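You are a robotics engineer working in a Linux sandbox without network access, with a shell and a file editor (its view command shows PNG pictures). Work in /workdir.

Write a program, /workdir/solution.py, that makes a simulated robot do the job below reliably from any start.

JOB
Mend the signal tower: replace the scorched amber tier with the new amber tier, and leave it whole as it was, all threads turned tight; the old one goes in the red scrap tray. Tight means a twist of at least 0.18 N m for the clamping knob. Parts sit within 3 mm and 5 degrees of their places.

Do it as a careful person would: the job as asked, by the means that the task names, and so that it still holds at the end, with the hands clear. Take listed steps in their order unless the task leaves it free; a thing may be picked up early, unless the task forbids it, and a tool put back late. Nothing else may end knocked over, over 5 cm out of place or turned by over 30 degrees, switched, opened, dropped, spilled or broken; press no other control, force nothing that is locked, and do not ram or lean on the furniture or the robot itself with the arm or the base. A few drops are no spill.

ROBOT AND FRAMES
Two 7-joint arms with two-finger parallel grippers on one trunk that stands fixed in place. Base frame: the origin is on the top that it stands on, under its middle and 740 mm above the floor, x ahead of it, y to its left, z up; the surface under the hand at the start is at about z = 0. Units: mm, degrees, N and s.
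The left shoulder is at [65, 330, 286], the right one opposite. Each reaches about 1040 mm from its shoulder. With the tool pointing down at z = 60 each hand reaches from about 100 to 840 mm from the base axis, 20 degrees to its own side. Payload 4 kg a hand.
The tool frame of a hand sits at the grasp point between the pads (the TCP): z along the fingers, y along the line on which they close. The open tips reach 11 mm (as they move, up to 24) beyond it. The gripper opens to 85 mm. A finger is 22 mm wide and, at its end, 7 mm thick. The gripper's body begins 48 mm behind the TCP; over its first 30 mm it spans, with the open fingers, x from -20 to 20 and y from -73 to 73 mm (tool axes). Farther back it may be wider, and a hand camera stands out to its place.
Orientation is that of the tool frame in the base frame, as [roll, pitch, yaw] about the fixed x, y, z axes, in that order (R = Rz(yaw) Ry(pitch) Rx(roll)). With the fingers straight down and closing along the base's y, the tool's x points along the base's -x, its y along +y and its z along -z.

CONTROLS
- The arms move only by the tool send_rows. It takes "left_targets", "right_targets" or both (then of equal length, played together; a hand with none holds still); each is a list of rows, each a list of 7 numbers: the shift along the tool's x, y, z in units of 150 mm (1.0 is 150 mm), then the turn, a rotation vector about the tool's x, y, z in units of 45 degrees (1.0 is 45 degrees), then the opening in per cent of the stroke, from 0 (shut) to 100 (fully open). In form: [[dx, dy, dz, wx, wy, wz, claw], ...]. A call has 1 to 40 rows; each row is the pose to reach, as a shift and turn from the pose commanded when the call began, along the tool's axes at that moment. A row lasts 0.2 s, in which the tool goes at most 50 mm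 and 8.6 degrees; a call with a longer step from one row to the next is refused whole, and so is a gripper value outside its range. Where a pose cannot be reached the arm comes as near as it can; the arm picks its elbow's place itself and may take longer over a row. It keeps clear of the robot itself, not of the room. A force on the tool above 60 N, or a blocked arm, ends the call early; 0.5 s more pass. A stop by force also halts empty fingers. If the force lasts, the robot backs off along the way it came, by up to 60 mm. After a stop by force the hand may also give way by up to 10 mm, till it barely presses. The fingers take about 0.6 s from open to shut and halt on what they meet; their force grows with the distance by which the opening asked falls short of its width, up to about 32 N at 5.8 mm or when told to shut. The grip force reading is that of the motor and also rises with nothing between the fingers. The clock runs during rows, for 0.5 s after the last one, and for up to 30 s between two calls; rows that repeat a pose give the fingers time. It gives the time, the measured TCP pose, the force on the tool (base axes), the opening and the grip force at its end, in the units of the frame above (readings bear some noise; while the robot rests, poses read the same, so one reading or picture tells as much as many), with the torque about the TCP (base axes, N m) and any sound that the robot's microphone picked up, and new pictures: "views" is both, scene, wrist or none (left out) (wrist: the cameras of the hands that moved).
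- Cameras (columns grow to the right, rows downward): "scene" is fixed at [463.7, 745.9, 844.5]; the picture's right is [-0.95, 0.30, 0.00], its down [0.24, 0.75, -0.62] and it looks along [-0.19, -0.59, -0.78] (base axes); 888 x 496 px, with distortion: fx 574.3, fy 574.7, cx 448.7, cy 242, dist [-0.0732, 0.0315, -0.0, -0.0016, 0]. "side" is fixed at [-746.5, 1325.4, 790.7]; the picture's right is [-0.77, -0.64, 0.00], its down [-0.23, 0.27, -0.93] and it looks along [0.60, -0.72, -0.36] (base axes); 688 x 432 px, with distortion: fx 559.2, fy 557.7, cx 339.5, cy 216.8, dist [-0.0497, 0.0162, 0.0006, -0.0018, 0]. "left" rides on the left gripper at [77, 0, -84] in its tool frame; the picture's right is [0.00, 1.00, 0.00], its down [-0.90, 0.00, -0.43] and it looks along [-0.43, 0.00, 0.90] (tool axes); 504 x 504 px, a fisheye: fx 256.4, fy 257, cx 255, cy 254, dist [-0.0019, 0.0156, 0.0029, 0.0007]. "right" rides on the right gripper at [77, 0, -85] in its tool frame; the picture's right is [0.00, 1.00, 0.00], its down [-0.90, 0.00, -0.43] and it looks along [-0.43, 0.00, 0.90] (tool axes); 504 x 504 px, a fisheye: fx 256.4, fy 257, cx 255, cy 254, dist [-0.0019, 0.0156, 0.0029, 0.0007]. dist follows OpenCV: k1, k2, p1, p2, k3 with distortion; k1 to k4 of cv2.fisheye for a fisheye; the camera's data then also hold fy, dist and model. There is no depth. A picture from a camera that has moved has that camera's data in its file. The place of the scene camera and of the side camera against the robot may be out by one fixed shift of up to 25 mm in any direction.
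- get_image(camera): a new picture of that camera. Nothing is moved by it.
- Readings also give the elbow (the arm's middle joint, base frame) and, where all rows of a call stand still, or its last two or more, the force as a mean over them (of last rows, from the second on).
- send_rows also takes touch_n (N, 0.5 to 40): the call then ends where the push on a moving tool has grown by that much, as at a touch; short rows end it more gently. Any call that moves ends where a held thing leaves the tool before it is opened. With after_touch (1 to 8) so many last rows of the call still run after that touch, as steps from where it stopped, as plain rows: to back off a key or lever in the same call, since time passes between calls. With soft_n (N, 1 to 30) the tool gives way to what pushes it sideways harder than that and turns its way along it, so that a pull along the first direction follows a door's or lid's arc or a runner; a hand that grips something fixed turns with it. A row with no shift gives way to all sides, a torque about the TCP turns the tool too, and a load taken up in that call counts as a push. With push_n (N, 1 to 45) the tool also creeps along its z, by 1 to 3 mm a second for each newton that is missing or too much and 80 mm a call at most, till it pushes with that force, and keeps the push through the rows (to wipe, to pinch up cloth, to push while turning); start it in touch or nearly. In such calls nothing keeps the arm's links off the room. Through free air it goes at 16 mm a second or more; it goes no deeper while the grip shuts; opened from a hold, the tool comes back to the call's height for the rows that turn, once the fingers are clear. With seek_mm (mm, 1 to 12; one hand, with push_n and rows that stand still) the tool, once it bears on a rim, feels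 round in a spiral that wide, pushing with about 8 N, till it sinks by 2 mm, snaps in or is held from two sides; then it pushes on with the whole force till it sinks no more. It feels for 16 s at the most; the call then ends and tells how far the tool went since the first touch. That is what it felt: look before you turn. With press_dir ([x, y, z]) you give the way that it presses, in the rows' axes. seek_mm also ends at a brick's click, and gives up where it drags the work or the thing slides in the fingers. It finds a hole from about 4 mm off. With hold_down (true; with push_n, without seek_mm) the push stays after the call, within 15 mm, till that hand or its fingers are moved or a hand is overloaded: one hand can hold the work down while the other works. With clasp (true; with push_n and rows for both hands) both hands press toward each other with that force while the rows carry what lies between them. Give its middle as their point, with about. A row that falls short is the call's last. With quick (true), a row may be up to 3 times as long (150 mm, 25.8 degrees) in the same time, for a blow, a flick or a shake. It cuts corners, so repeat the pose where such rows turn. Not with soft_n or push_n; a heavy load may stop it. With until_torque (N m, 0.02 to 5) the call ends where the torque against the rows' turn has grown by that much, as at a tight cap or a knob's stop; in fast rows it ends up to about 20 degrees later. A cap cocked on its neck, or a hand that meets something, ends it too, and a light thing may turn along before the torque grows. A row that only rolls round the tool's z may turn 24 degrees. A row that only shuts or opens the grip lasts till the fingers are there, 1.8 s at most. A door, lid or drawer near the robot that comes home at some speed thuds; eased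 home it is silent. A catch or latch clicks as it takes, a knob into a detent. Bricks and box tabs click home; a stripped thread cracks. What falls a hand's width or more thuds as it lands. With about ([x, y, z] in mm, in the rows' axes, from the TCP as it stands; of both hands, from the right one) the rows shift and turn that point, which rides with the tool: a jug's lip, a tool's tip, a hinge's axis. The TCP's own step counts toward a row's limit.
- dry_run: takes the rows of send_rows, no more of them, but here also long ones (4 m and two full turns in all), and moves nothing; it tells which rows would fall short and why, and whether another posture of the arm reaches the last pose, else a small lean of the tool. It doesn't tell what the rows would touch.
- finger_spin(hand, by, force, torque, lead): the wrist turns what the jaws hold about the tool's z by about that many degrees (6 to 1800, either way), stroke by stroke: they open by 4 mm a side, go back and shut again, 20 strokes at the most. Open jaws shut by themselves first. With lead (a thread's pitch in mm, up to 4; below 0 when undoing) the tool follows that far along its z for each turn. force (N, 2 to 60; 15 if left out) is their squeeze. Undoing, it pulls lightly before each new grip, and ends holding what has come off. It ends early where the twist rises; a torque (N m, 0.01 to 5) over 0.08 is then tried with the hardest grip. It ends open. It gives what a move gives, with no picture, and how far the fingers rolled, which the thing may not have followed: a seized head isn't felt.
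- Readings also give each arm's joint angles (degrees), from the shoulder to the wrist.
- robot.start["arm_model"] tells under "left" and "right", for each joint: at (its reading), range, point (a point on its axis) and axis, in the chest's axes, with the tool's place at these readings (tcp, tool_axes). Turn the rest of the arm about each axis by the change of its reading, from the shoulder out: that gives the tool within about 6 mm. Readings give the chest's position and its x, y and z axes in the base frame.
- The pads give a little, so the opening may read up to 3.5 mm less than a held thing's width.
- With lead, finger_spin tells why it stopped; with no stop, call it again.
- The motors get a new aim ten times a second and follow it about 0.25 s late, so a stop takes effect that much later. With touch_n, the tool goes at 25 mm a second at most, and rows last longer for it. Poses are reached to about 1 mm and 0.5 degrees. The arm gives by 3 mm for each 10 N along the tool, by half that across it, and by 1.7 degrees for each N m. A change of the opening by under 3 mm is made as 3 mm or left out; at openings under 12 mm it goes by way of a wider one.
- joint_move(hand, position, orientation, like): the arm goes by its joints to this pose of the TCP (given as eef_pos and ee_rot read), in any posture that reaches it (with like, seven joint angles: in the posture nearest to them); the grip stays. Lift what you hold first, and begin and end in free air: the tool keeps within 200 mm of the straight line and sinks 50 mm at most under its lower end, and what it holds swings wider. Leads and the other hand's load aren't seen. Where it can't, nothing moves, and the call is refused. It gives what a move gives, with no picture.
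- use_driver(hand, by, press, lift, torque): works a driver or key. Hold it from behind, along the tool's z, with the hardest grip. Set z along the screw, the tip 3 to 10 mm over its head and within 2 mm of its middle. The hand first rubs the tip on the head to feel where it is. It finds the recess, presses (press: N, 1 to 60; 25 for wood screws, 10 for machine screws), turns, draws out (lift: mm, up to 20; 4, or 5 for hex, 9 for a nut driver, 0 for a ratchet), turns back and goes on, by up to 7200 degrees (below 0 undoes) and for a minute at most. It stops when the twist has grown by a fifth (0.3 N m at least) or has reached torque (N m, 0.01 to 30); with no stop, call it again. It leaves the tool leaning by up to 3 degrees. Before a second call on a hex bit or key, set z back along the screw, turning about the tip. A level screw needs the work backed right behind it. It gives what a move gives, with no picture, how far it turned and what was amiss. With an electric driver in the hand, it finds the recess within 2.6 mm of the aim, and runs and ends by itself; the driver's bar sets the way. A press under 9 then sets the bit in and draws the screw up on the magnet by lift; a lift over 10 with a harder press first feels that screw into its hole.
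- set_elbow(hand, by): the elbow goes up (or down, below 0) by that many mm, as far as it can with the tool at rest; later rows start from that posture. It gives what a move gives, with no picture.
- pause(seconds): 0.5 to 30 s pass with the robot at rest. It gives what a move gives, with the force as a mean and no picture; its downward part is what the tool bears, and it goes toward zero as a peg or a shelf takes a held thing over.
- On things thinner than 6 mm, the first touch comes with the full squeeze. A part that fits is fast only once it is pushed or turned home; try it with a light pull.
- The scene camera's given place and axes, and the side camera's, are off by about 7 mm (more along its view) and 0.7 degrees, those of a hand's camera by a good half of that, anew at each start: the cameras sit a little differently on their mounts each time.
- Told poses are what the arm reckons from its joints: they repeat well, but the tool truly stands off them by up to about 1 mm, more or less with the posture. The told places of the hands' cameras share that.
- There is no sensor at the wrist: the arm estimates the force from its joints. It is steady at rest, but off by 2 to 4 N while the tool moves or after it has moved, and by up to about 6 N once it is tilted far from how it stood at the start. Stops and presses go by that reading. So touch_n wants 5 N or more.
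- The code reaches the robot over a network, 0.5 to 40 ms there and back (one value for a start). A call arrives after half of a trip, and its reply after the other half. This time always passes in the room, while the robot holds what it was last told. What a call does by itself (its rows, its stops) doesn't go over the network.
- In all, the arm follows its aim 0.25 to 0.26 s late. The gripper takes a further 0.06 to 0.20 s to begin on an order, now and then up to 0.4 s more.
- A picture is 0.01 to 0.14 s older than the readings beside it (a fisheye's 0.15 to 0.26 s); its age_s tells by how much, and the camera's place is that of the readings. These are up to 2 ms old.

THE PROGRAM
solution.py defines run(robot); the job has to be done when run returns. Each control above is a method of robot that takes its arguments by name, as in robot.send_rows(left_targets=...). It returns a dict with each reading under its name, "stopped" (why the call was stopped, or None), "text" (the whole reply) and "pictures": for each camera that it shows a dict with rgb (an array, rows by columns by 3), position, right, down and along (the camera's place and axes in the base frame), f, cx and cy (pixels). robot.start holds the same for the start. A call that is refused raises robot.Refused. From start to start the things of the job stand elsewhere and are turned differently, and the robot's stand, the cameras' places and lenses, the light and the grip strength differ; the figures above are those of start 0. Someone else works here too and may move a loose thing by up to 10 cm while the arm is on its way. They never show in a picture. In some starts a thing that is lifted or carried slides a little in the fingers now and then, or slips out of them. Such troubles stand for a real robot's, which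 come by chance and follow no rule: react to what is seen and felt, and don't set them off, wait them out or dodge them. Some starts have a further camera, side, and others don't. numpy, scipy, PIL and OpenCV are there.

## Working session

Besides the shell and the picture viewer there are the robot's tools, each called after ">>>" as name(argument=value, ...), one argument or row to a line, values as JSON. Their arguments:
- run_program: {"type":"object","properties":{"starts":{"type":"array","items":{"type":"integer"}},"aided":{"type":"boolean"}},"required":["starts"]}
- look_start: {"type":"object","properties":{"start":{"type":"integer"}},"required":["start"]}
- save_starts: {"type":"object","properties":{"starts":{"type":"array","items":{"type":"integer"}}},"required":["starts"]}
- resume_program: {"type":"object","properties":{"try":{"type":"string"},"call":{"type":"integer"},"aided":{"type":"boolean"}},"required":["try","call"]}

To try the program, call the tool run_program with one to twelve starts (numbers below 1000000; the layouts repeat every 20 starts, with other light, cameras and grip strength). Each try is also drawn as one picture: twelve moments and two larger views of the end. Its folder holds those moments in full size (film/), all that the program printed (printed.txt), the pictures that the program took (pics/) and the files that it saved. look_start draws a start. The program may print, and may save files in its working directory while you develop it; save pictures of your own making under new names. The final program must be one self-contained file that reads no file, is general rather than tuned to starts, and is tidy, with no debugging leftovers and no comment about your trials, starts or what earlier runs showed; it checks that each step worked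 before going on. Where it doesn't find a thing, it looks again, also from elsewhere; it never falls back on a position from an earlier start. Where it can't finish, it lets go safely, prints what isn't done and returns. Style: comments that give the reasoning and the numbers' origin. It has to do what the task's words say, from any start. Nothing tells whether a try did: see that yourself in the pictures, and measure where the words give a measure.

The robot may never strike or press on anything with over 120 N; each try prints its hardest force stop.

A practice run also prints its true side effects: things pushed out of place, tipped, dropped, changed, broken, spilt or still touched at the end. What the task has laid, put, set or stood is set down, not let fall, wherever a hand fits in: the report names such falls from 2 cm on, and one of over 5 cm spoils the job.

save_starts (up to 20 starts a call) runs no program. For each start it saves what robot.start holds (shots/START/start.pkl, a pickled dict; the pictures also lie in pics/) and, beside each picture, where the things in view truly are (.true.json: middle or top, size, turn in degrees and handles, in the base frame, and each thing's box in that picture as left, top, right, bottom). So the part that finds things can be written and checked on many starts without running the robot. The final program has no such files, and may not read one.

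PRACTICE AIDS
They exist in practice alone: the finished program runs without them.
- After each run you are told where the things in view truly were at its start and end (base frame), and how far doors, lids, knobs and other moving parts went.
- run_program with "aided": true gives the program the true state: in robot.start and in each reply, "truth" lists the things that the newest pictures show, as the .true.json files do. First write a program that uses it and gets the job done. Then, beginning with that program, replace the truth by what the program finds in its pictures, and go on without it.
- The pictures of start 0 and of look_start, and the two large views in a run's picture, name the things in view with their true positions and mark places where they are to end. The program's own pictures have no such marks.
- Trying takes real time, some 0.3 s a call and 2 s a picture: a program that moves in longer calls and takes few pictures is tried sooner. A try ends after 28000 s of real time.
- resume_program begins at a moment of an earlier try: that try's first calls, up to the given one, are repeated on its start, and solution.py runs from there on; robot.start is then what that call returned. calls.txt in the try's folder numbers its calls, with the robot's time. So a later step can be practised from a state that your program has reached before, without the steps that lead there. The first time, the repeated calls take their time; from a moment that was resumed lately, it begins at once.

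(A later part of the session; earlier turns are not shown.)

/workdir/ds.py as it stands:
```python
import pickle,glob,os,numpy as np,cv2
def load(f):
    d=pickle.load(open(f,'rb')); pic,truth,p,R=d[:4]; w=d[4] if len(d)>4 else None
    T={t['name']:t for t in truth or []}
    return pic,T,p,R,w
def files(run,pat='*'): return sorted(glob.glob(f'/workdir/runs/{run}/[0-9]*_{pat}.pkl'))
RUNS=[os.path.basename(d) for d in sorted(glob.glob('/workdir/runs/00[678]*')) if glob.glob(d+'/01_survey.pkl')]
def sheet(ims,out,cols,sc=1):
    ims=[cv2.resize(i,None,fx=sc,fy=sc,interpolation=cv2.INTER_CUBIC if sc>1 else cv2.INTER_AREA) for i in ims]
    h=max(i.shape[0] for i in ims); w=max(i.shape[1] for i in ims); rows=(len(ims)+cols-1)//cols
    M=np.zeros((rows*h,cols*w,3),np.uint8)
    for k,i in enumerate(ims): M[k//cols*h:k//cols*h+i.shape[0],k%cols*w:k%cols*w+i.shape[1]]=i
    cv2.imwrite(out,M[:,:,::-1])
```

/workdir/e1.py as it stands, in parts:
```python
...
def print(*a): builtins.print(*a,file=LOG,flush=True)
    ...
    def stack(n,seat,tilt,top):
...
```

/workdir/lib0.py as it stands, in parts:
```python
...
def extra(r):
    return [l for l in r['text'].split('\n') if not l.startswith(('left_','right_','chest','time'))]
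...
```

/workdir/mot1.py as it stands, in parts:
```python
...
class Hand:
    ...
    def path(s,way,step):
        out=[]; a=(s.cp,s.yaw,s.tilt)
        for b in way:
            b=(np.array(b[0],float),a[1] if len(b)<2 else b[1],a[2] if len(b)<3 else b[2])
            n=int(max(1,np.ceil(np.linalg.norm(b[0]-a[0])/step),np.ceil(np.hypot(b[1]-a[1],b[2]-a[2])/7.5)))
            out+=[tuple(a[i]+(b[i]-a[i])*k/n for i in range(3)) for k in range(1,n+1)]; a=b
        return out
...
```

View /workdir/v/a.png

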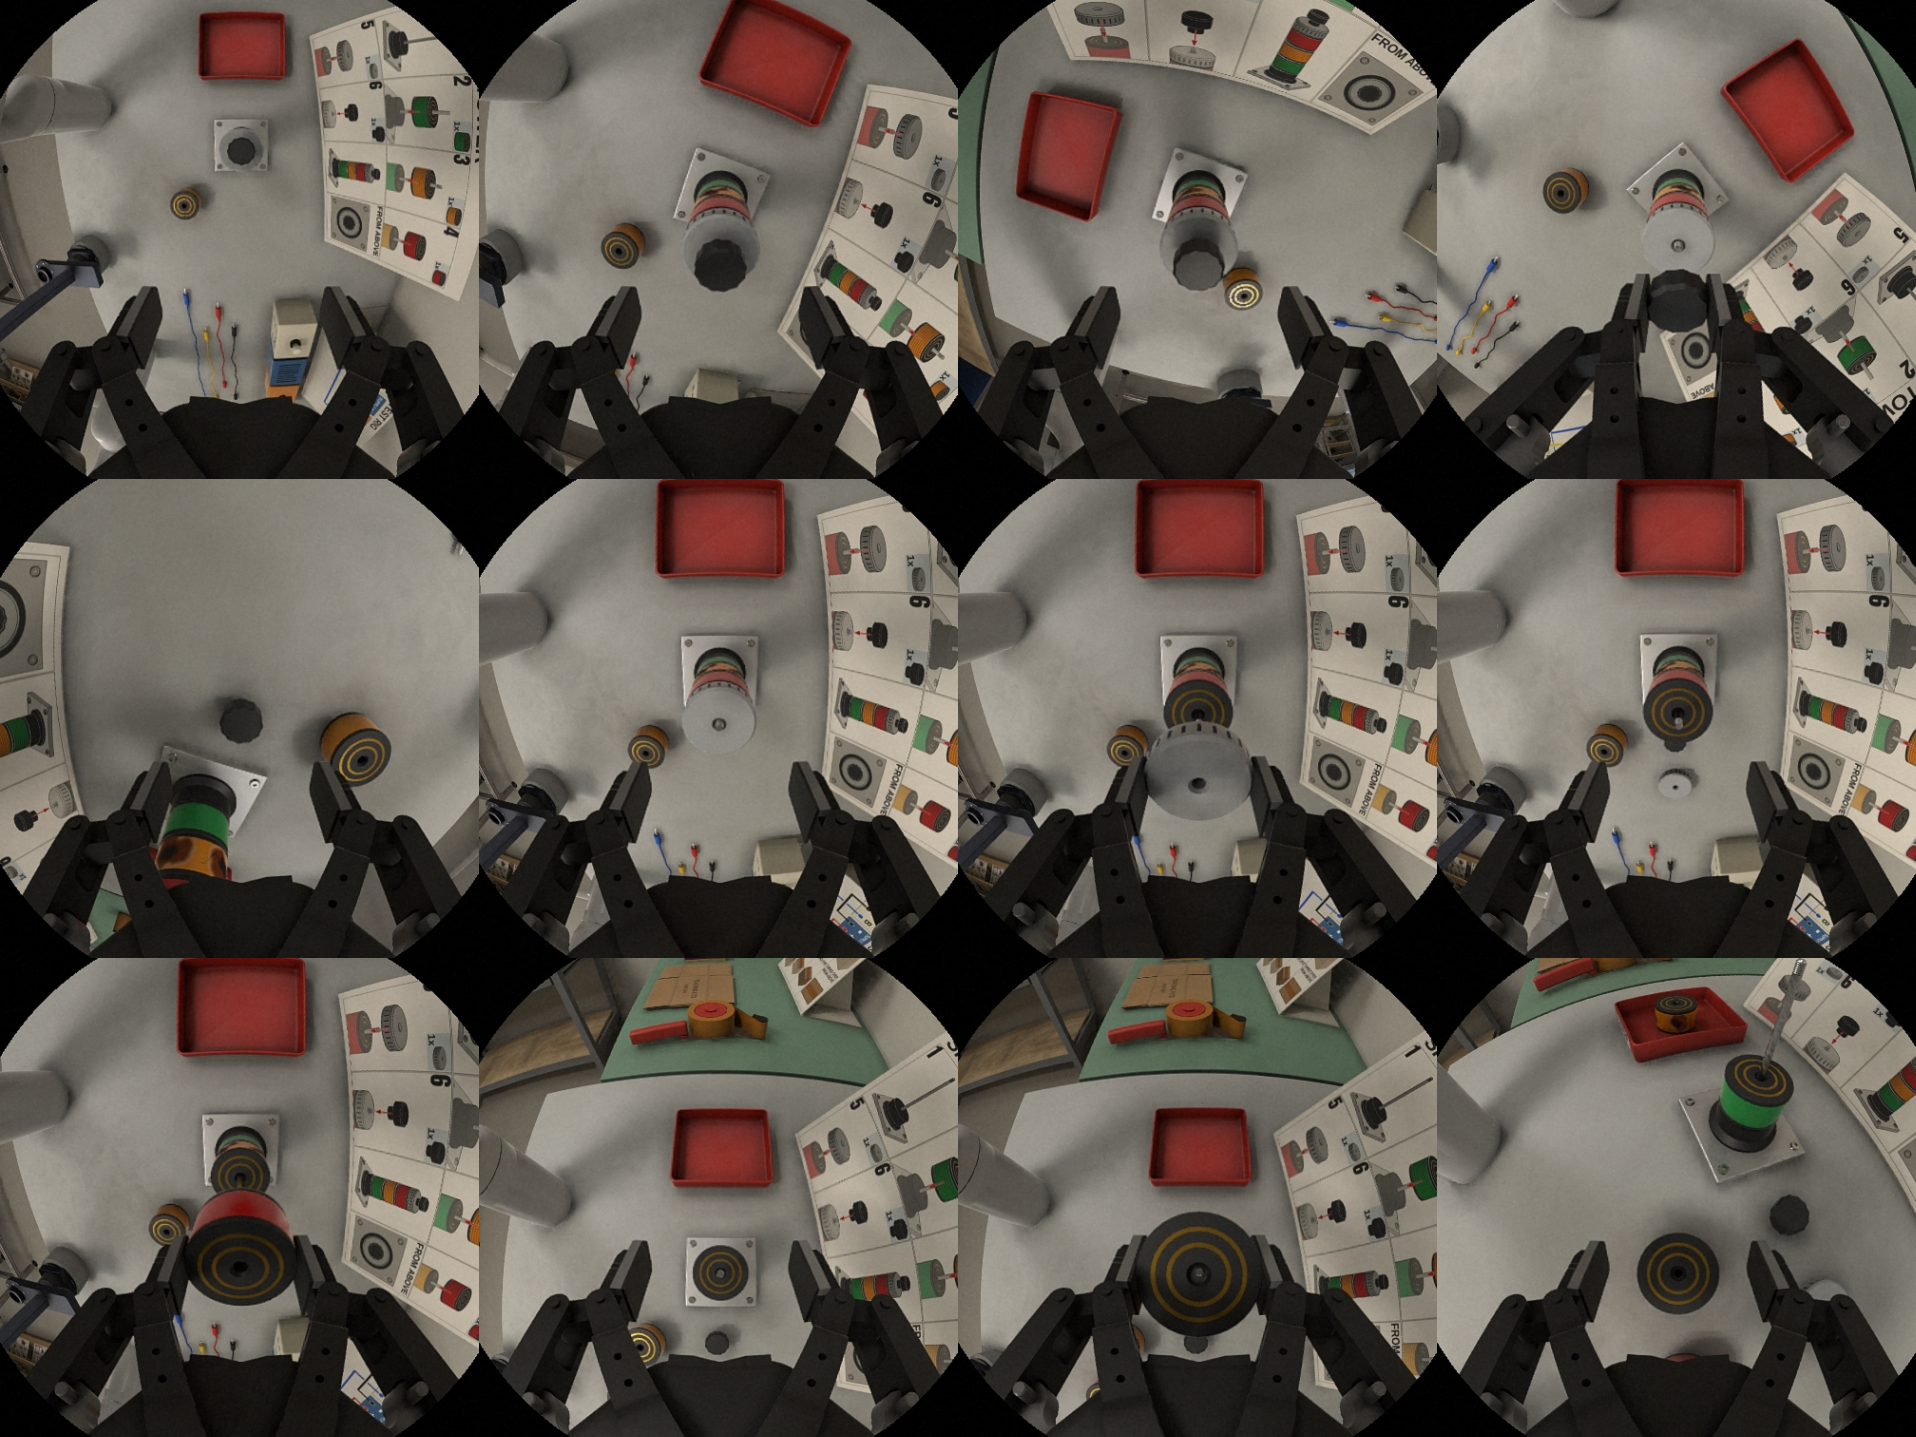

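```bash
cd /workdir && cat > m1.py <<'E'
from ds import *
def proj(pic,X):
    A=np.c_[pic['right'],pic['down'],pic['along']]; q=(X-pic['position'])@A
    r=np.hypot(q[...,0],q[...,1])+1e-9; th=np.arctan2(r,q[...,2]); k=pic['dist']
    d=th*(1+k[0]*th**2+k[1]*th**4+k[2]*th**6+k[3]*th**8)
    return (q[...,:2]*(d/r)[...,None]*[pic['f'],pic['fy']]+[pic['cx'],pic['cy']]).astype(np.float32)
def top(pic,c,half=40,res=0.2):
    g=np.arange(-half,half,res); X=np.stack([*np.meshgrid(g,-g),0*np.add.outer(g,g)],-1)+c
    uv=proj(pic,X); return cv2.remap(pic['rgb'],uv,None,cv2.INTER_CUBIC)
ims=[]
for run in ['007_start1','007_start2','007_start3','007_start6']:
  for pat,n,k in (('held_scorched','scorched amber tier',0),('held_red','red tier',0),('held_buzzer','buzzer',0),('held_clamping','clamping knob',-1),('cal','clamping knob',0)):
    pic,T,p,R,w=load(files(run,pat)[k]); t=T[n]; c=np.array([*t['centre'][:2],t['foot_top_z'][1]])
    im=top(pic,c).astype(np.float32)
    g=0.5 if 'knob' in n else 0.8
    ims.append((255*np.clip((im/255)**g*(1.5 if 'knob' in n else 1.2),0,1)).astype(np.uint8))
sheet(ims,'v/a.png',5,0.95)
E
python3 m1.py; grep -h "held" runs/008_start{6011,8014,12019}/log.txt | head -90 | cut -c1-80 | awk 'NR%1==0' | uniq | head -80
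```

```text
spin t=245.9 p=[364.8, 180.7, 200.9] e=[ 0.1  0.6 13.6] er=[ -0.3  -1.  159.8] F
   held clamping knob [ -0.2   0.  -17.4] 1 31.7
   held clamping knob [ -0.2   0.5 -17.5] 1 31.7
   held buzzer [ -0.5   0.7 -14.3] 0 56.1
   held buzzer [ -0.1   0.6 -14.4] 0 56.1
   held red tier [ 0.  -0.2 -8.4] 0 56.1
   held red tier [-0.5  0.9 -8.6] 0 56.1
   held scorched amber tier [-0.1  0.7 -8.2] 0 56.1
   held scorched amber tier [ 0.4 -0.7 -7.4] 0 55.7
   held amber tier [-0.7 -0.3 -6.2] 0 55.7
   held amber tier [-0.4  0.4 -5.9] 0 55.7
   held amber tier [-0.4  0.  -6.6] 0 55.7
   held amber tier [-0.1  0.6 -6.5] 0 55.7
   held amber tier [-0.9 -0.1 -6.3] 0 55.7
   held amber tier [-0.4  0.1 -6.5] 0 55.7
   held amber tier [-0.8 -0.4 -6.6] 0 55.7
   held red tier [ -0.6   0.1 -26.2] 0 56.1
   held red tier [ -0.3  -0.1 -25.3] 0 56.1
   held red tier [ -0.6  -0.1 -26. ] 0 56.1
   held red tier [ -0.7   0.  -26. ] 0 56.1
   held red tier [ -0.1  -0.6 -25.7] 0 56.1
   held red tier [  0.   -0.4 -25.4] 0 56.1
   held red tier [  0.1  -0.7 -25.9] 0 56.1
   held buzzer [ -0.8   0.6 -14.2] 0 56.1
   held buzzer [ -0.3   0.4 -13.8] 0 55.7
   held buzzer [ -0.3   0.3 -14.1] 0 55.7
   held buzzer [ -0.6   0.2 -14.1] 0 55.7
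   held buzzer [ -0.2  -0.1 -13.9] 0 55.7
   held buzzer [ -0.4   0.4 -13.6] 0 55.7
   held buzzer [ -0.1   0.3 -14.3] 0 55.7
   held clamping knob [  0.1   0.2 -13.8] 0 31.7
   held clamping knob [ -0.7  -0.1 -13.6] 0 31.7
   held clamping knob [ -0.4   0.3 -18.5] 0 31.7
   held clamping knob [ -0.2   0.2 -18.8] 0 31.7
   held clamping knob [  0.4   0.1 -18.3] 1 31.7
   held clamping knob [  0.1  -0.4 -18. ] 0 31.7
   held clamping knob [ -0.2   0.4 -17.8] 0 31.7
spin t=235.3 p=[364.8, 229.9, 199.7] e=[-0.3  0.1 12.8] er=[-6.000e-01 -1.000e-0
   held clamping knob [  0.1   0.  -16.9] 1 32.0
   held clamping knob [ -0.3   0.6 -16.2] 1 32.0
   held buzzer [ -0.3   0.4 -15.3] 0 56.2
   held buzzer [ -0.3   0.2 -15.6] 0 56.2
   held red tier [ 0.3  0.1 -9.2] 0 56.2
   held red tier [-0.4  0.6 -9.2] 0 56.2
   held scorched amber tier [ 0.2 -2.1 -6.9] 0 55.4
   held scorched amber tier [ 0.3 -1.2 -6.4] 1 55.4
   held amber tier [-1.1  0.1 -6.7] 0 54.4
   held amber tier [-0.3 -1.7 -7. ] 0 54.4
   held amber tier [-0.2 -1.3 -6.9] 0 54.4
   held amber tier [ 0.2 -1.6 -7.2] 0 54.4
   held amber tier [ 0.3 -1.  -6.7] 0 54.4
   held amber tier [ 0.1 -1.7 -6.5] 0 54.4
   held amber tier [ 0.2 -1.2 -7.2] 0 54.4
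   held red tier [ 0.4  0.5 -9.2] 0 55.1
   held red tier [-0.2 -0.5 -8.3] 0 55.1
   held red tier [-0.3 -0.3 -8.7] 0 55.1
   held red tier [-0.4  0.2 -8.7] 0 55.1
   held red tier [-0.1  0.3 -9. ] 0 55.1
   held red tier [ 0.   0.1 -8.6] 0 55.1
   held red tier [ 0.2 -0.2 -8.8] 0 55.1
   held buzzer [ -0.6   1.  -14.2] 0 56.2
   held buzzer [  0.   -1.3 -13.8] 0 55.4
   held buzzer [  0.1  -0.5 -13.6] 0 55.4
   held buzzer [ -0.4  -0.8 -14. ] 0 55.4
   held buzzer [ -0.4  -1.  -13.5] 0 55.4
   held buzzer [  0.3  -1.2 -14.5] 0 55.4
   held buzzer [ -0.6  -0.6 -14.1] 0 55.4
   held clamping knob [  0.5   0.2 -14.7] 1 32.0
   held clamping knob [ -0.4   0.6 -13.5] 1 31.3
   held clamping knob [  0.3   0.5 -12.9] 1 31.3
   held clamping knob [  0.    0.4 -14.2] 0 31.3
   held clamping knob [ -0.3   0.  -13.6] 0 31.3
   held clamping knob [  0.4   0.1 -13.5] 0 31.3
   held clamping knob [  0.    0.2 -14.3] 0 31.7
spin t=234.9 p=[364.8, 179.9, 199.2] e=[-0.1 -0.3 12.1] er=[ -0.3  -0.5 159.2] F
   held clamping knob [ -0.1  -0.2 -16. ] 1 31.7
   held clamping knob [  0.2  -0.3 -15.8] 1 31.7
   held buzzer [  0.5   0.1 -13.8] 0 56.0
   held buzzer [ -0.2   0.1 -13.9] 0 56.0
   held red tier [  0.    0.1 -10.2] 0 56.0
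```

View /workdir/v/a.png

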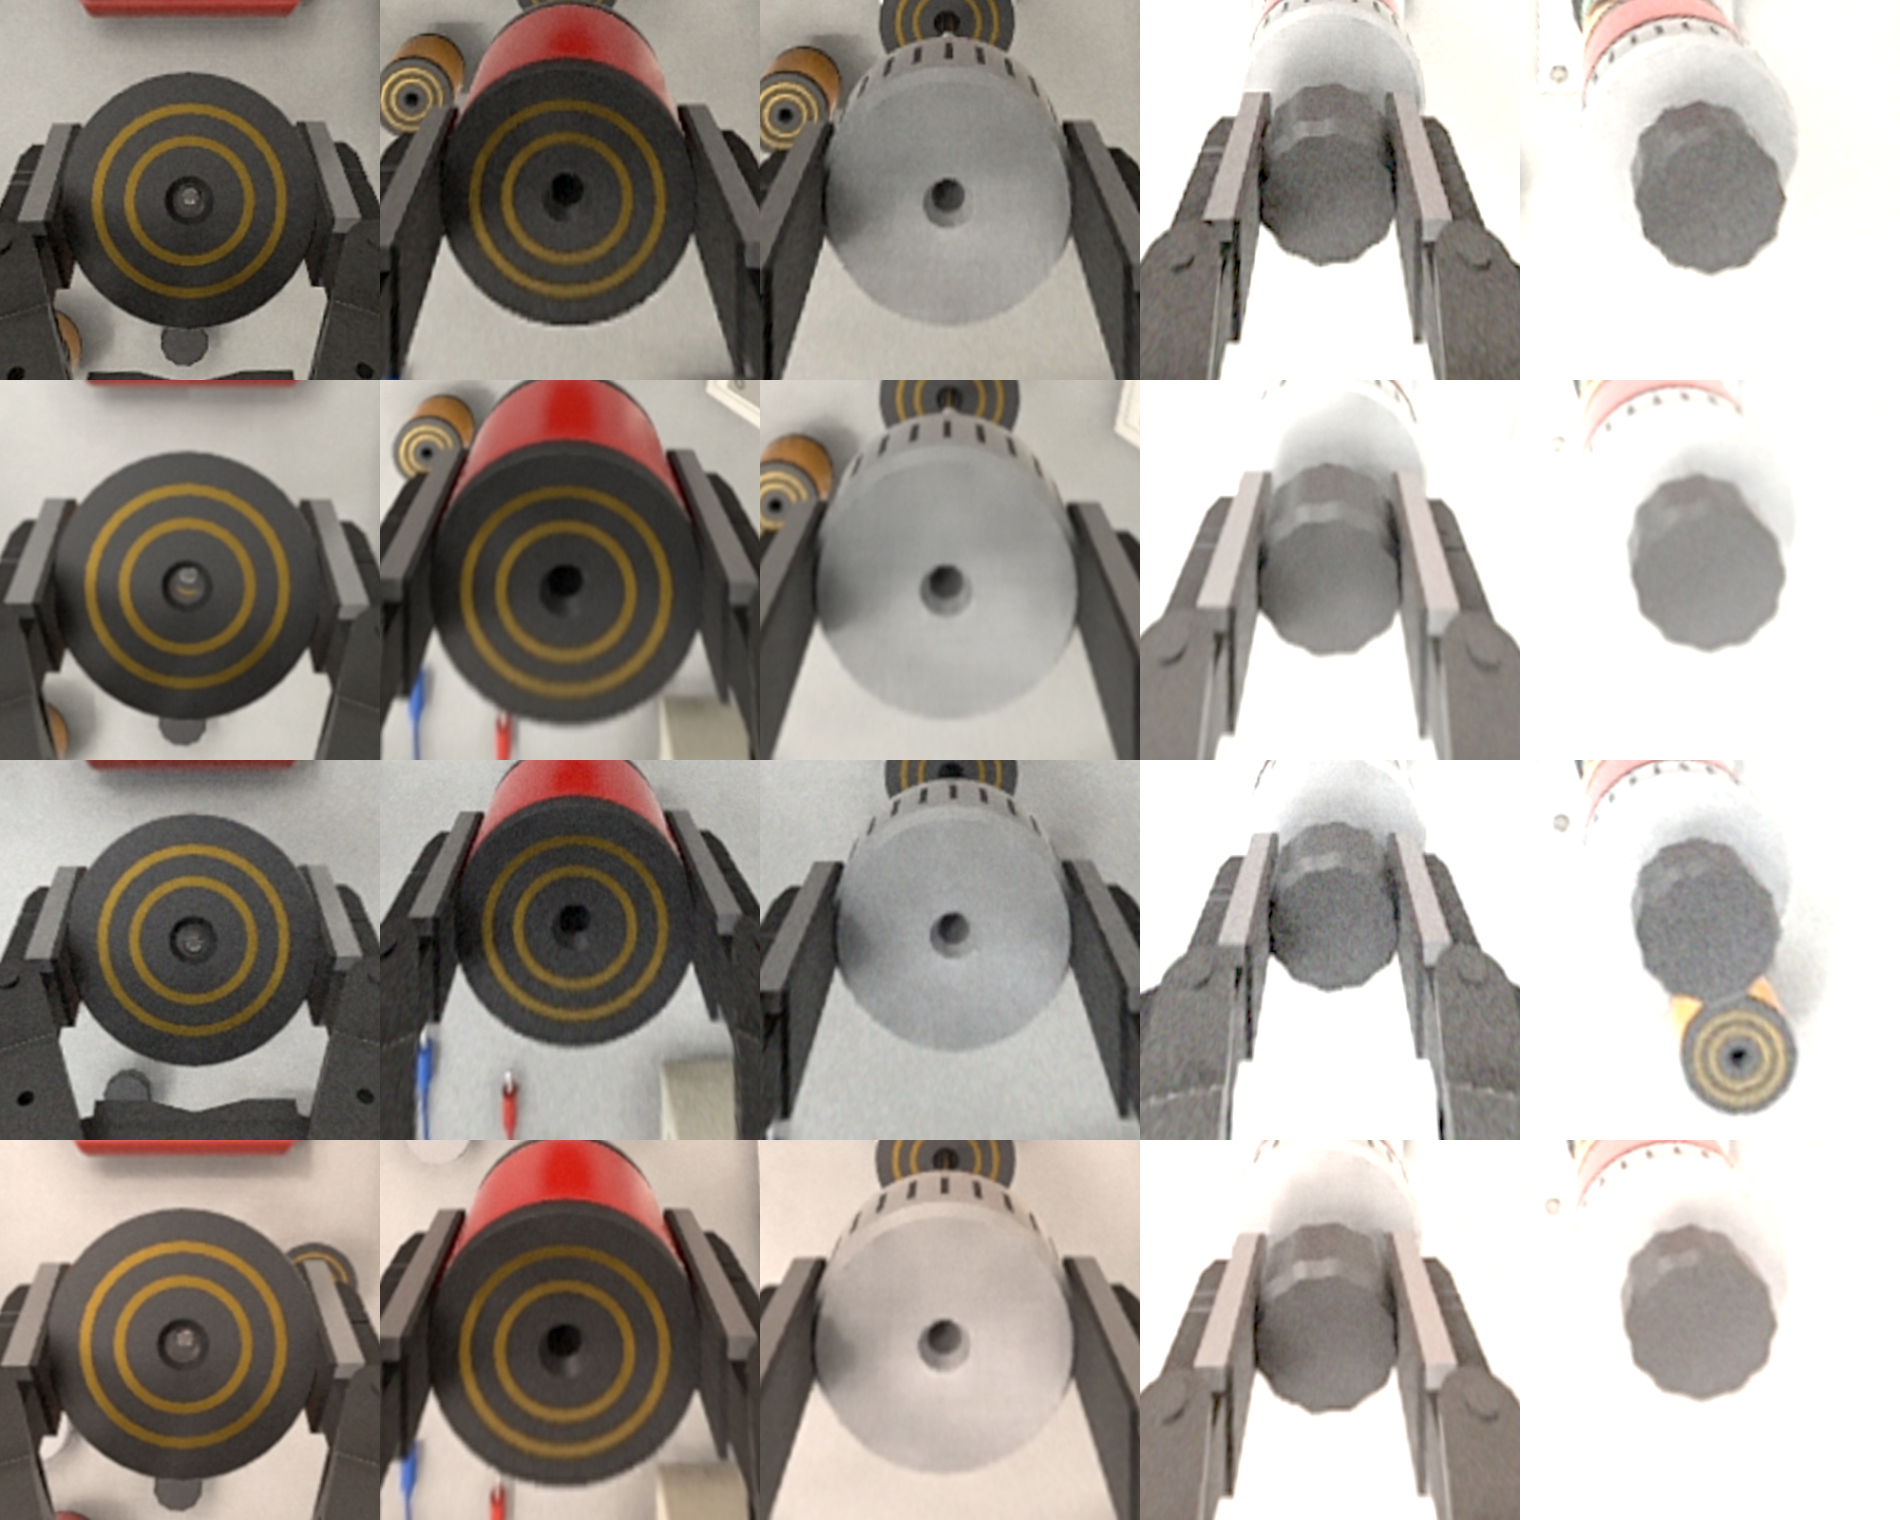

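```bash
cd /workdir
cat > vis1.py <<'E'
import cv2
import numpy as np
from scipy.optimize import least_squares
from scipy.spatial.transform import Rotation

UP = np.array([0.0, 0.0, 1.0])
DARK, GREY, BRIGHT = -1, 0, 1

def unit(v):
    return v / (np.linalg.norm(v, axis=-1, keepdims=True) + 1e-9)

def turn(rotvec):
    return Rotation.from_rotvec(rotvec, degrees=True).as_matrix()

class Shape:
    """profile: (radius, height, tone of the face that follows)"""
    def __init__(self, profile, count=48):
        self.profile = profile
        corners = np.array(profile, float)
        self.radius, self.height = corners[:, 0].max(), corners[:, 1].max()
        along = unit(np.diff(corners[:, :2], axis=0))
        rows = []
        for i in range(1, len(corners) - 1):
            r, z = corners[i, :2]
            n = max(12, int(count * r / self.radius))
            for a in (np.arange(n) + 0.37 * i) * 2 * np.pi / n:
                out = np.array([np.cos(a), np.sin(a), 0])
                normals = [out * along[j, 1] - UP * along[j, 0] for j in (i - 1, i)]
                rows.append([r * out + z * UP, np.cross(UP, out), *normals, [corners[i - 1, 2], corners[i, 2], i]])
        self.points, self.tangents, self.before, self.after, extra = np.array(rows).transpose(1, 0, 2)
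        self.tones, self.index = extra[:, :2], extra[:, 2]

class View:
    def __init__(self, picture, tool, axes, gap):
        self.rgb = picture['rgb'].astype(np.float32)
        self.told = np.array(picture['position']), np.c_[picture['right'], picture['down'], picture['along']]
        self.focal = np.array([picture['f'], picture['fy']])
        self.centre = np.array([picture['cx'], picture['cy']])
        self.dist = picture['dist']
        self.tool, self.tool_axes, self.gap = tool, axes, gap
        self.smooth = cv2.GaussianBlur(self.rgb, (0, 0), 0.7)
        soft = cv2.GaussianBlur(np.log(self.rgb + 20), (0, 0), 1.0)
        gx, gy = cv2.Sobel(soft, -1, 1, 0, scale=1 / 8), cv2.Sobel(soft, -1, 0, 1, scale=1 / 8)
        xx, yy, xy = (cv2.GaussianBlur(a.mean(2), (0, 0), 0.8) for a in (gx * gx, gy * gy, gx * gy))
        self.slope = np.sqrt(xx + yy)
        self.grain = np.dstack([xx - yy, 2 * xy]) / (xx + yy + 0.02 ** 2)[..., None]
        self.set_mount(np.zeros(6))

    def set_mount(self, mount):
        place, axes = self.told
        self.eye, self.axes = place + axes @ mount[:3], axes @ turn(mount[3:])

    def pixels(self, points):
        q = (points - self.eye) @ self.axes
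        r = np.hypot(q[..., 0], q[..., 1]) + 1e-9
        angle = np.arctan2(r, q[..., 2])
        bent = angle * np.polyval([*self.dist[::-1], 1], angle ** 2)
        return q[..., :2] * (bent / r)[..., None] * self.focal + self.centre

    def shows(self, points, pixels):
        eye = (self.eye - self.tool) @ self.tool_axes
        ray = (points - self.eye) @ self.tool_axes
        seen = (np.abs(pixels - 251.5).max(-1) < 246) & (np.linalg.norm(pixels - self.centre, axis=-1) < 262)
        tip = np.interp(self.gap, [0, 32, 56, 85], [24, 24, 20, 11])
        for x in (12, -12):
            share = (x - eye[0]) / np.minimum(ray[..., 0], -1e-6)
            y, z = eye[1] + share * ray[..., 1], eye[2] + share * ray[..., 2]
            seen &= ~((share < 1) & (z < tip + 2) & ((np.abs(y) > self.gap / 2 - 2) | (z < -42)))
        return seen

    def outline(self, shape, foot, axes):
        points = np.asarray(foot)[..., None, :] + shape.points @ axes.T
        toward = unit(self.eye - points)
        facing = [np.einsum('...k,...k', toward, n @ axes.T) > 0.08 for n in (shape.before, shape.after)]
        pixels = self.pixels(points)
        along = unit(self.pixels(points + 0.5 * shape.tangents @ axes.T) - pixels)
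        across = np.stack([along[..., 1], -along[..., 0]], -1)
        rise = np.sign(facing[1] * shape.tones[:, 1] - facing[0] * shape.tones[:, 0])
        return pixels, across, rise, (facing[0] | facing[1]) & self.shows(points, pixels)

    def likeness(self, shape, feet, axes):
        scores = []
        for part in np.array_split(feet, len(feet) // 1500 + 1):
            pixels, across, _, seen = self.outline(shape, part, axes)
            u, v = np.moveaxis(np.clip(np.rint(pixels), 0, 503).astype(int), -1, 0)
            grain = self.grain[v, u]
            agree = grain[..., 0] * (across[..., 0] ** 2 - across[..., 1] ** 2) + grain[..., 1] * 2 * across[..., 0] * across[..., 1]
            scores.append((agree * seen).sum(-1) / np.maximum(seen.sum(-1), 0.3 * len(shape.points)))
        return np.concatenate(scores)

    def edges(self, shape, foot, axes, reach):
        pixels, across, rise, seen = self.outline(shape, foot, axes)
        steps = np.arange(-reach - 1, reach + 1.01, 0.5)
        line = (pixels[:, None] + steps[:, None] * across[:, None]).astype(np.float32)
        colour = cv2.remap(self.smooth, line, None, cv2.INTER_CUBIC)
        change = colour[:, 2:] - colour[:, :-2]
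        strength = np.where(rise[:, None] == 0, np.sqrt((change ** 2).mean(-1)), rise[:, None] * (change @ [0.6, 0.4, 0]))
        steps = steps[1:-1]
        peak = (strength[:, 1:-1] >= strength[:, :-2]) & (strength[:, 1:-1] > strength[:, 2:])
        merit = peak * np.sqrt(np.maximum(strength[:, 1:-1], 0)) * np.exp(-0.5 * (steps[1:-1] / reach) ** 2)
        best = merit.argmax(1) + 1
        a, b, c = (strength[np.arange(len(best)), best + k] for k in (-1, 0, 1))
        shift = steps[best] + 0.25 * (a - c) / np.minimum(a - 2 * b + c, -1e-6)
        weight = np.clip((b - 1.5) / 4, 0, 1) * (merit.max(1) > 0)
        shift = np.where(weight > 0, shift, 0)
        return dict(points=shape.points[seen], pixels=(pixels + shift[:, None] * across)[seen], across=across[seen], weight=weight[seen], index=shape.index[seen], rise=rise[seen])

    def misfit(self, found, foot, axes):
        return ((self.pixels(foot + found['points'] @ axes.T) - found['pixels']) * found['across']).sum(-1)

def fit(place, start, spread, reaches=(5, 3, 2, 2)):
    """place(x) -> [(view, shape, foot, axes)]"""
    x = start = np.array(start, float)
    for reach in reaches:
        found = [view.edges(shape, foot, axes, reach) for view, shape, foot, axes in place(x)]
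        def misfits(x):
            return np.concatenate([view.misfit(f, foot, axes) for f, (view, _, foot, axes) in zip(found, place(x))])
        weight = np.concatenate([f['weight'] for f in found])
        for _ in range(3):
            e = misfits(x)
            w = weight / (1 + (e / (0.25 * reach)) ** 2)
            J = np.stack([(misfits(x + d) - e) / 0.01 for d in 0.01 * np.eye(len(x))], 1)
            prior = 1 / np.array(spread, float) ** 2
            x = x - np.linalg.solve(J.T @ (J * w[:, None]) + np.diag(prior), J.T @ (w * e) + prior * (x - start))
    e = misfits(x)
    return x, float(((np.abs(e) < 0.8) * weight).sum() / max(len(e), 20)), found, e

def tier_profile(a=12.2,b=14.3,c=19.6,d=21.8,band=3,r=28):
    return [(0, 0, DARK), (r, 0, DARK), (r, band, GREY), (r, 36 - band, DARK), (r, 36, DARK), (d, 36, BRIGHT), (c, 36, DARK), (b, 36, BRIGHT), (a, 36, DARK), (0, 36, DARK)]
TIER = Shape(tier_profile())
BUZZER = Shape([(0, 0, GREY), (28, 0, GREY), (28, 13, GREY), (26, 16, GREY), (5.5, 16, DARK), (0, 12, DARK)])
KNOB = Shape([(0, 10, DARK), (15.6, 10, DARK), (15.6, 23, DARK), (14.6,25,DARK), (0, 25, DARK)])
E
cat > m2.py <<'E'
from ds import *
from vis1 import *
I=np.eye(3)
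def draw(view,shape,foot,axes,found=None,sc=4,half=75):
    px,ac,rise,seen=view.outline(shape,foot,axes); c=px.mean(0).astype(int); half=int(np.abs(px-c).max()+10); sc=470/(2*half)
    M=np.array([[sc,0,-(c[0]-half)*sc],[0,sc,-(c[1]-half)*sc]],float)
    im=cv2.warpAffine((255*(view.rgb/255)**0.6).astype(np.uint8),M,(470,470),flags=cv2.INTER_CUBIC)
    for p,a,r in zip(px[seen],ac[seen],rise[seen]):
        q=M@[*p,1]; cv2.circle(im,tuple(np.rint(q).astype(int).tolist()),1,(0,255,0),-1)
        if r: cv2.line(im,tuple(np.rint(q).astype(int).tolist()),tuple(np.rint(q+5*r*a).astype(int).tolist()),(0,255,255),1)
    if found:
        for p,w in zip(found['pixels'],found['weight']):
            if w>0.2: cv2.circle(im,tuple(np.rint(M@[*p,1]).astype(int).tolist()),1,(255,0,255),-1)
    return im
def tfoot(t): return np.array([*t['centre'][:2],t['centre'][2]-t['size'][2]/2])
SHAPES={'red tier':TIER,'amber tier':TIER,'scorched amber tier':TIER,'green tier':TIER,'buzzer':BUZZER,'clamping knob':KNOB}
if __name__=='__main__':
  ims=[]
  for run in ['007_start1']:
    for pat,n,k in (('held_scorched','scorched amber tier',0),('held_red','red tier',0),('held_buzzer','buzzer',0),('held_clamping','clamping knob',-1),('cal','clamping knob',0),('tower','buzzer',0),('tower','red tier',1),('over_amber','amber tier',0),('over_red','red tier',0),('over_buzzer','buzzer',0),('over_clamping','clamping knob',0),('cal','amber tier',0)):
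        pic,T,p,R,w=load(files(run,pat)[k]); v=View(pic,p,R,w); f0=tfoot(T[n]); S=SHAPES[n]
        g=np.arange(-6,6.1,1.); feet=f0+np.stack(np.meshgrid(g,g,g),-1).reshape(-1,3); sc=v.likeness(S,feet,I); f1=feet[sc.argmax()]
        x,q,found,e=fit(lambda x:[(v,S,x,I)],f1,[5,5,5])
        print(pat,n,round(sc.max(),2),f1-f0,np.round(x-f0,1),round(q,2))
        ims.append(draw(v,S,x,I,found[0]))
  sheet(ims,'v/a.png',4)
E
time python3 m2.py
```

```text
held_scorched scorched amber tier 0.89 [ 0. -2. -6.] [-0.3 -2.3 -6.2] 0.73
held_red red tier 0.88 [-1. -5. -3.] [-0.7 -4.9 -2.7] 0.78
held_buzzer buzzer 0.61 [ 0. -5. -3.] [-0.5 -3.8 -1.1] 0.65
held_clamping clamping knob 0.55 [-1. -4. -2.] [-0.7 -4.  -1.9] 0.5
cal clamping knob 0.73 [ 0. -1.  4.] [ 0.3 -2.7  1.5] 0.49
tower buzzer 0.6 [-1. -3. -1.] [-0.8 -2.8 -0.6] 0.69
tower red tier 0.87 [-2. -4. -6.] [-1.7 -3.2 -5.3] 0.75
over_amber amber tier 0.96 [-1. -2. -6.] [-0.9 -1.8 -6.3] 0.97
over_red red tier 0.93 [ 0. -4. -5.] [ 0.5 -5.  -6.1] 0.79
over_buzzer buzzer 0.74 [ 1. -3.  1.] [ 1.4 -4.  -0.8] 0.73
over_clamping clamping knob 0.75 [2. 2. 0.] [ 2.   1.5 -0.4] 0.57
cal amber tier 0.9 [2. 1. 5.] [-0.3 -4.1 -2.2] 0.76
real	0m3.160s
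user	0m2.942s
sys	0m0.345s
```

View /workdir/v/a.png

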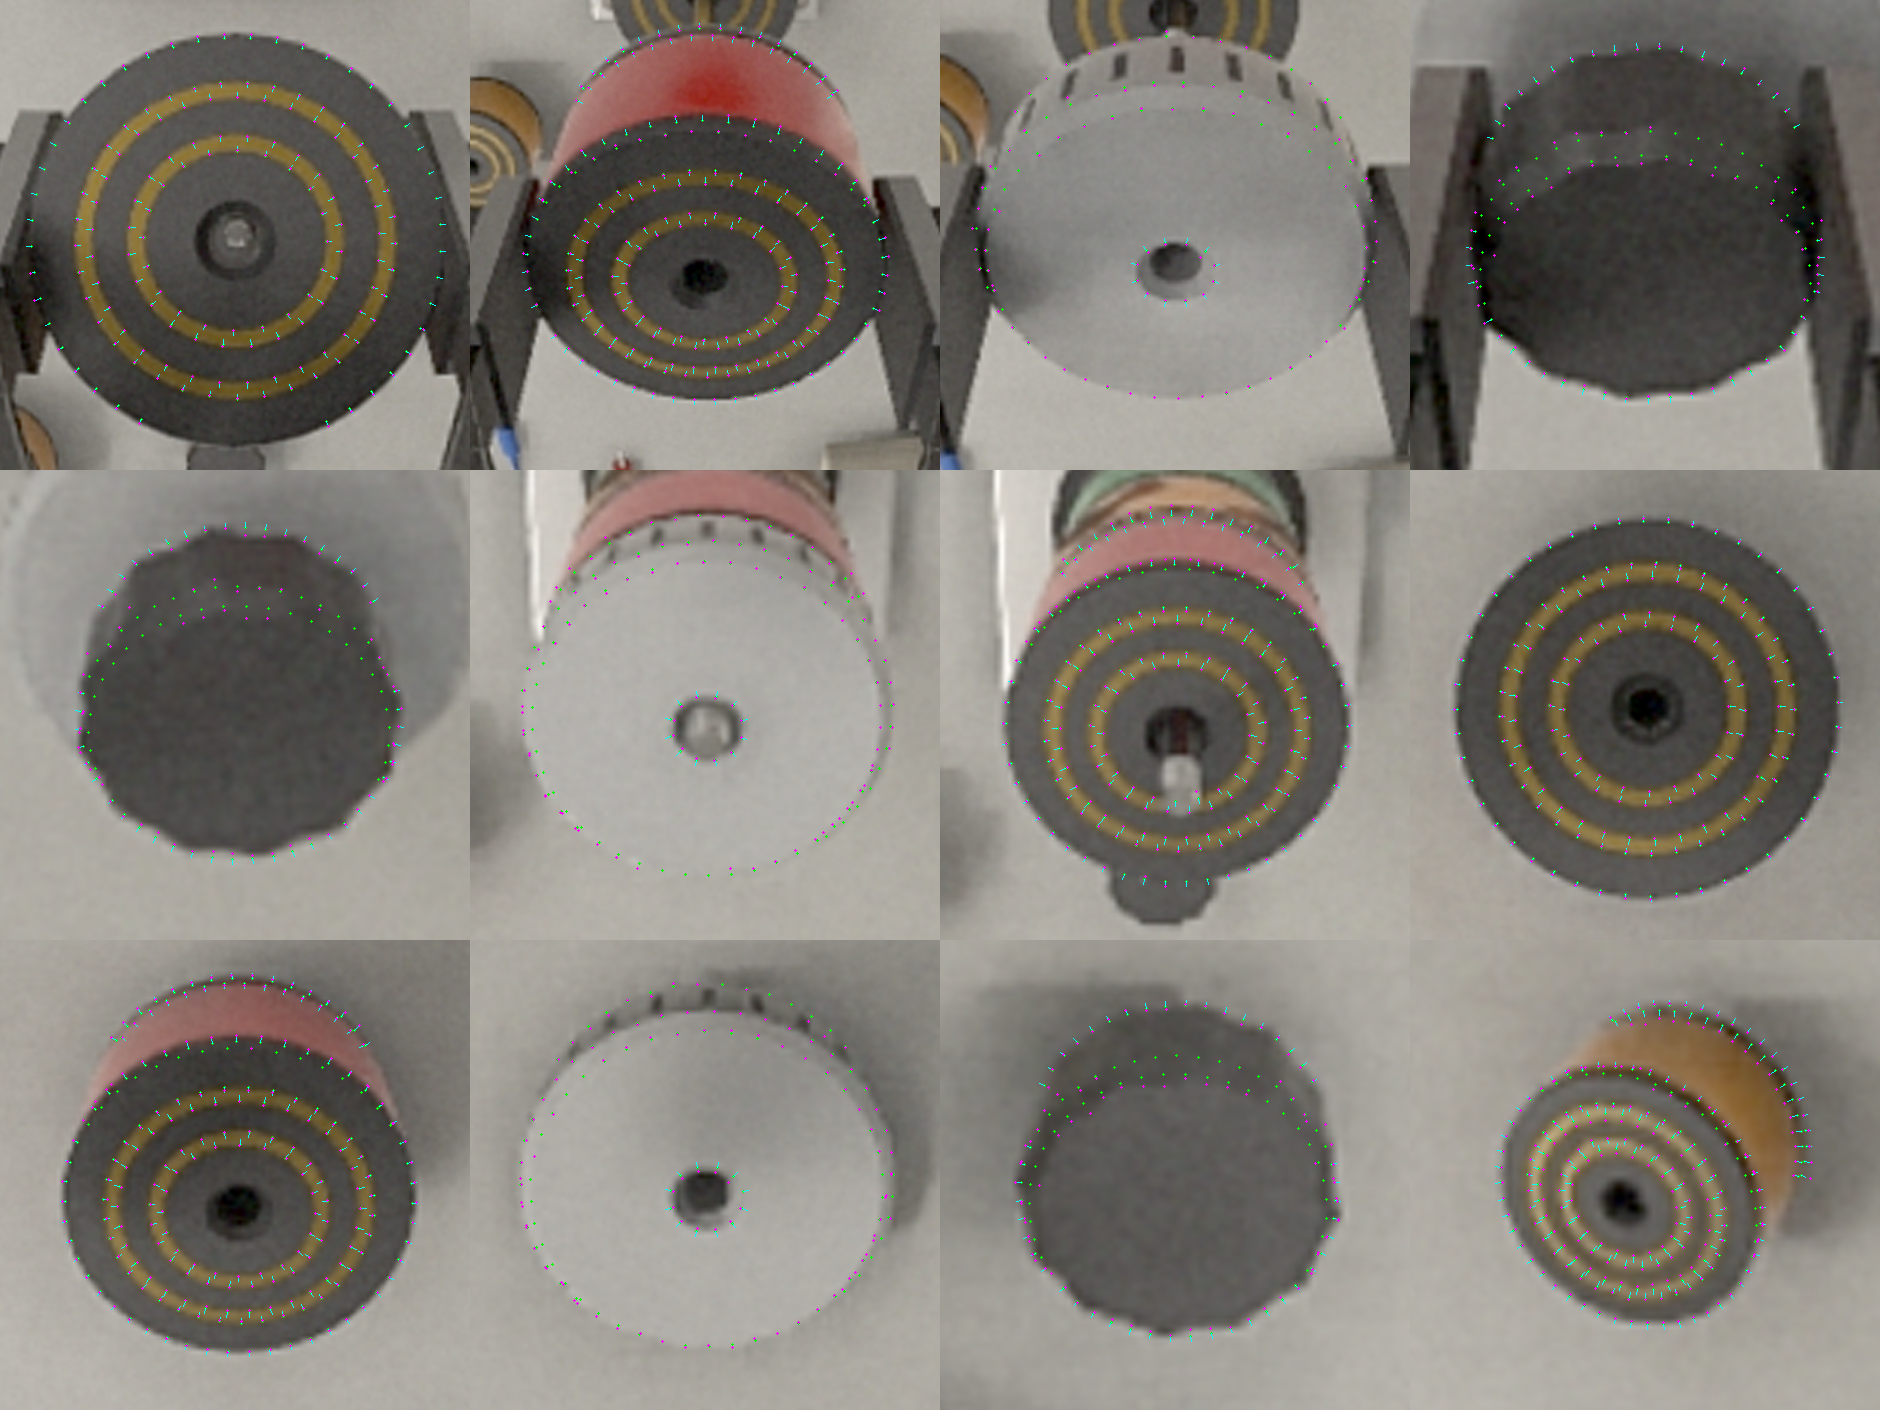

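```bash
cd /workdir && cat > m3.py <<'E'
from m2 import *
import sys,pickle
import vis1
GOOD=[r for r in RUNS if len(files(r))>15]
NAME={'scorched':'scorched amber tier','red':'red tier','buzzer':'buzzer','clamping':'clamping knob','amber':'amber tier'}
def targets(f,T):
    b=os.path.basename(f)[3:-4]
    if b.split('_')[0] in('held','over','put'): return [NAME[b.split('_')[1]]]
    if b in('tower','stacked','around','cal'):
        tw=np.array(T['green tier']['centre'][:2]) if 'green tier' in T else None
        if tw is None: return []
        on=[(t['centre'][2],n) for n,t in T.items() if n in SHAPES and np.linalg.norm(np.array(t['centre'][:2])-tw)<5]
        return [max(on)[1]]
    return []
obs=[]
for ri,run in enumerate(GOOD):
    for f in files(run):
        pic,T,p,R,w=load(f)
        for n in targets(f,T):
            if n not in T or T[n]['tilt']>0: continue
            v=View(pic,p,R,w); f0=tfoot(T[n]); S=SHAPES[n]
            g=np.arange(-7.5,7.6,1.5); feet=f0+np.stack(np.meshgrid(g,g,g),-1).reshape(-1,3); sc=v.likeness(S,feet,I); f1=feet[sc.argmax()]
            x,q,found,e=fit(lambda x:[(v,S,x,I)],f1,[5,5,5])
            if q<0.35 or len(e)<25: continue
            for k in('rgb','smooth','grain','slope'): delattr(v,k)
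            obs.append((ri,f,n,v,f0,found[0],e,x))
pickle.dump((GOOD,obs),open('v/obs.pkl','wb')); print(len(obs))
E
cat > m4.py <<'E'
from m2 import *
import pickle
GOOD,obs=pickle.load(open('v/obs.pkl','rb'))
SH=[TIER,BUZZER,KNOB]; base={id(TIER):0,id(BUZZER):20,id(KNOB):40}
nP=60+6*len(GOOD)+3*len(obs); x=np.zeros(nP); sig=np.r_[np.ones(60)*1.0,np.tile([4,4,4,.5,.5,.5],len(GOOD)),np.ones(3*len(obs))*0.4]
for it in range(6):
    H=np.diag(1/sig**2); g=x/sig**2; rms=[]
    for k,(ri,f,n,v,f0,fd,e0,_) in enumerate(obs):
        b=base[id(SHAPES[n])]; idx=np.r_[b:b+20,60+6*ri:66+6*ri,60+6*len(GOOD)+3*k+np.arange(3)]
        out=unit(fd['points']*[1,1,0]); ii=fd['index'].astype(int)
        def res(y):
            v.set_mount(y[20:26]); P=fd['points']+out*y[2*ii][:,None]+UP*y[2*ii+1][:,None]
            return ((v.pixels(f0+y[26:]+P)-fd['pixels'])*fd['across']).sum(-1)
        y=x[idx]; e=res(y); J=np.stack([(res(y+d)-e)/0.01 for d in 0.01*np.eye(29)],1)
        w=fd['weight']/(1+((e if it>1 else e0)/0.7)**2)
        H[np.ix_(idx,idx)]+=J.T@(J*w[:,None]); g[idx]+=J.T@(w*e); rms.append(np.median(np.abs(e)))
    x-=np.linalg.solve(H,g); print(np.mean(rms))
np.set_printoptions(precision=2,suppress=True,linewidth=150)
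for S in SH:
    b=base[id(S)]; print([(round(p[0]+x[b+2*i],2),round(p[1]+x[b+2*i+1],2)) for i,p in enumerate(S.profile)])
M=x[60:60+6*len(GOOD)].reshape(-1,6)
for r,m in zip(GOOD,M): print(r,m)
O=x[60+6*len(GOOD):].reshape(-1,3); print(O.mean(0),O.std(0))
pickle.dump(dict(zip(GOOD,M)),open('v/mounts.pkl','wb'))
E
time python3 m3.py; time python3 m4.py | sed 's/np.float64//g'
```

```text
624
3.51090856679289
0.3574046318754572
0.3110245878427729
0.31737051241146724
0.3210440985519352
0.32204879648517104
[((0.0), (0.0)), ((28.48), (2.3)), ((27.23), (2.75)), ((27.79), (31.25)), ((27.85), (35.49)), ((21.16), (35.71)), ((19.0), (35.63)), ((14.13), (35.69)), ((11.96), (35.66)), ((0.0), (36.0))]
[((0.0), (0.0)), ((27.77), (-0.86)), ((28.04), (13.03)), ((26.18), (15.7)), ((5.25), (15.79)), ((0.0), (12.0))]
[((0.0), (10.0)), ((16.01), (10.47)), ((15.97), (22.15)), ((14.48), (24.94)), ((0.0), (25.0))]
006_start4 [-2.23 -2.95  0.05 -0.35  0.33  0.24]
007_start1 [-0.16 -3.33 -2.3  -0.25  0.27 -0.09]
007_start12 [ 0.33 -1.97  7.65 -0.49  0.12  0.09]
007_start18 [-0.68  0.06  3.16 -0.22 -0.33  0.57]
007_start2 [ 1.09 -3.2   3.44 -0.45 -0.32 -0.52]
007_start3 [-0.78  0.76 -5.   -0.3   0.27  0.59]
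007_start6 [ 0.56 -2.04  3.39 -0.16  0.32 -0.08]
008_start12019 [ -0.48  -2.49 -10.64  -0.59   0.08   0.23]
008_start2007 [-4.72 -3.72 -4.54 -0.36  0.4   0.72]
008_start4009 [ 0.04  0.74 -1.06 -0.27 -0.47  0.11]
008_start5010 [ 2.26  1.07 -2.55 -0.72  0.24  0.22]
008_start6011 [-0.23 -1.71 -2.08 -0.6  -0.09  0.54]
008_start7013 [ 1.36  0.17  6.37 -0.44 -0.19  0.35]
008_start8014 [-3.33 -2.42 -1.58 -0.25  0.17  0.1 ]
[-0.07 -0.   -0.  ] [0.48 0.55 0.41]
real	1m16.905s
user	1m10.357s
sys	0m6.401s

real	0m7.169s
user	0m7.197s
sys	0m0.144s
```

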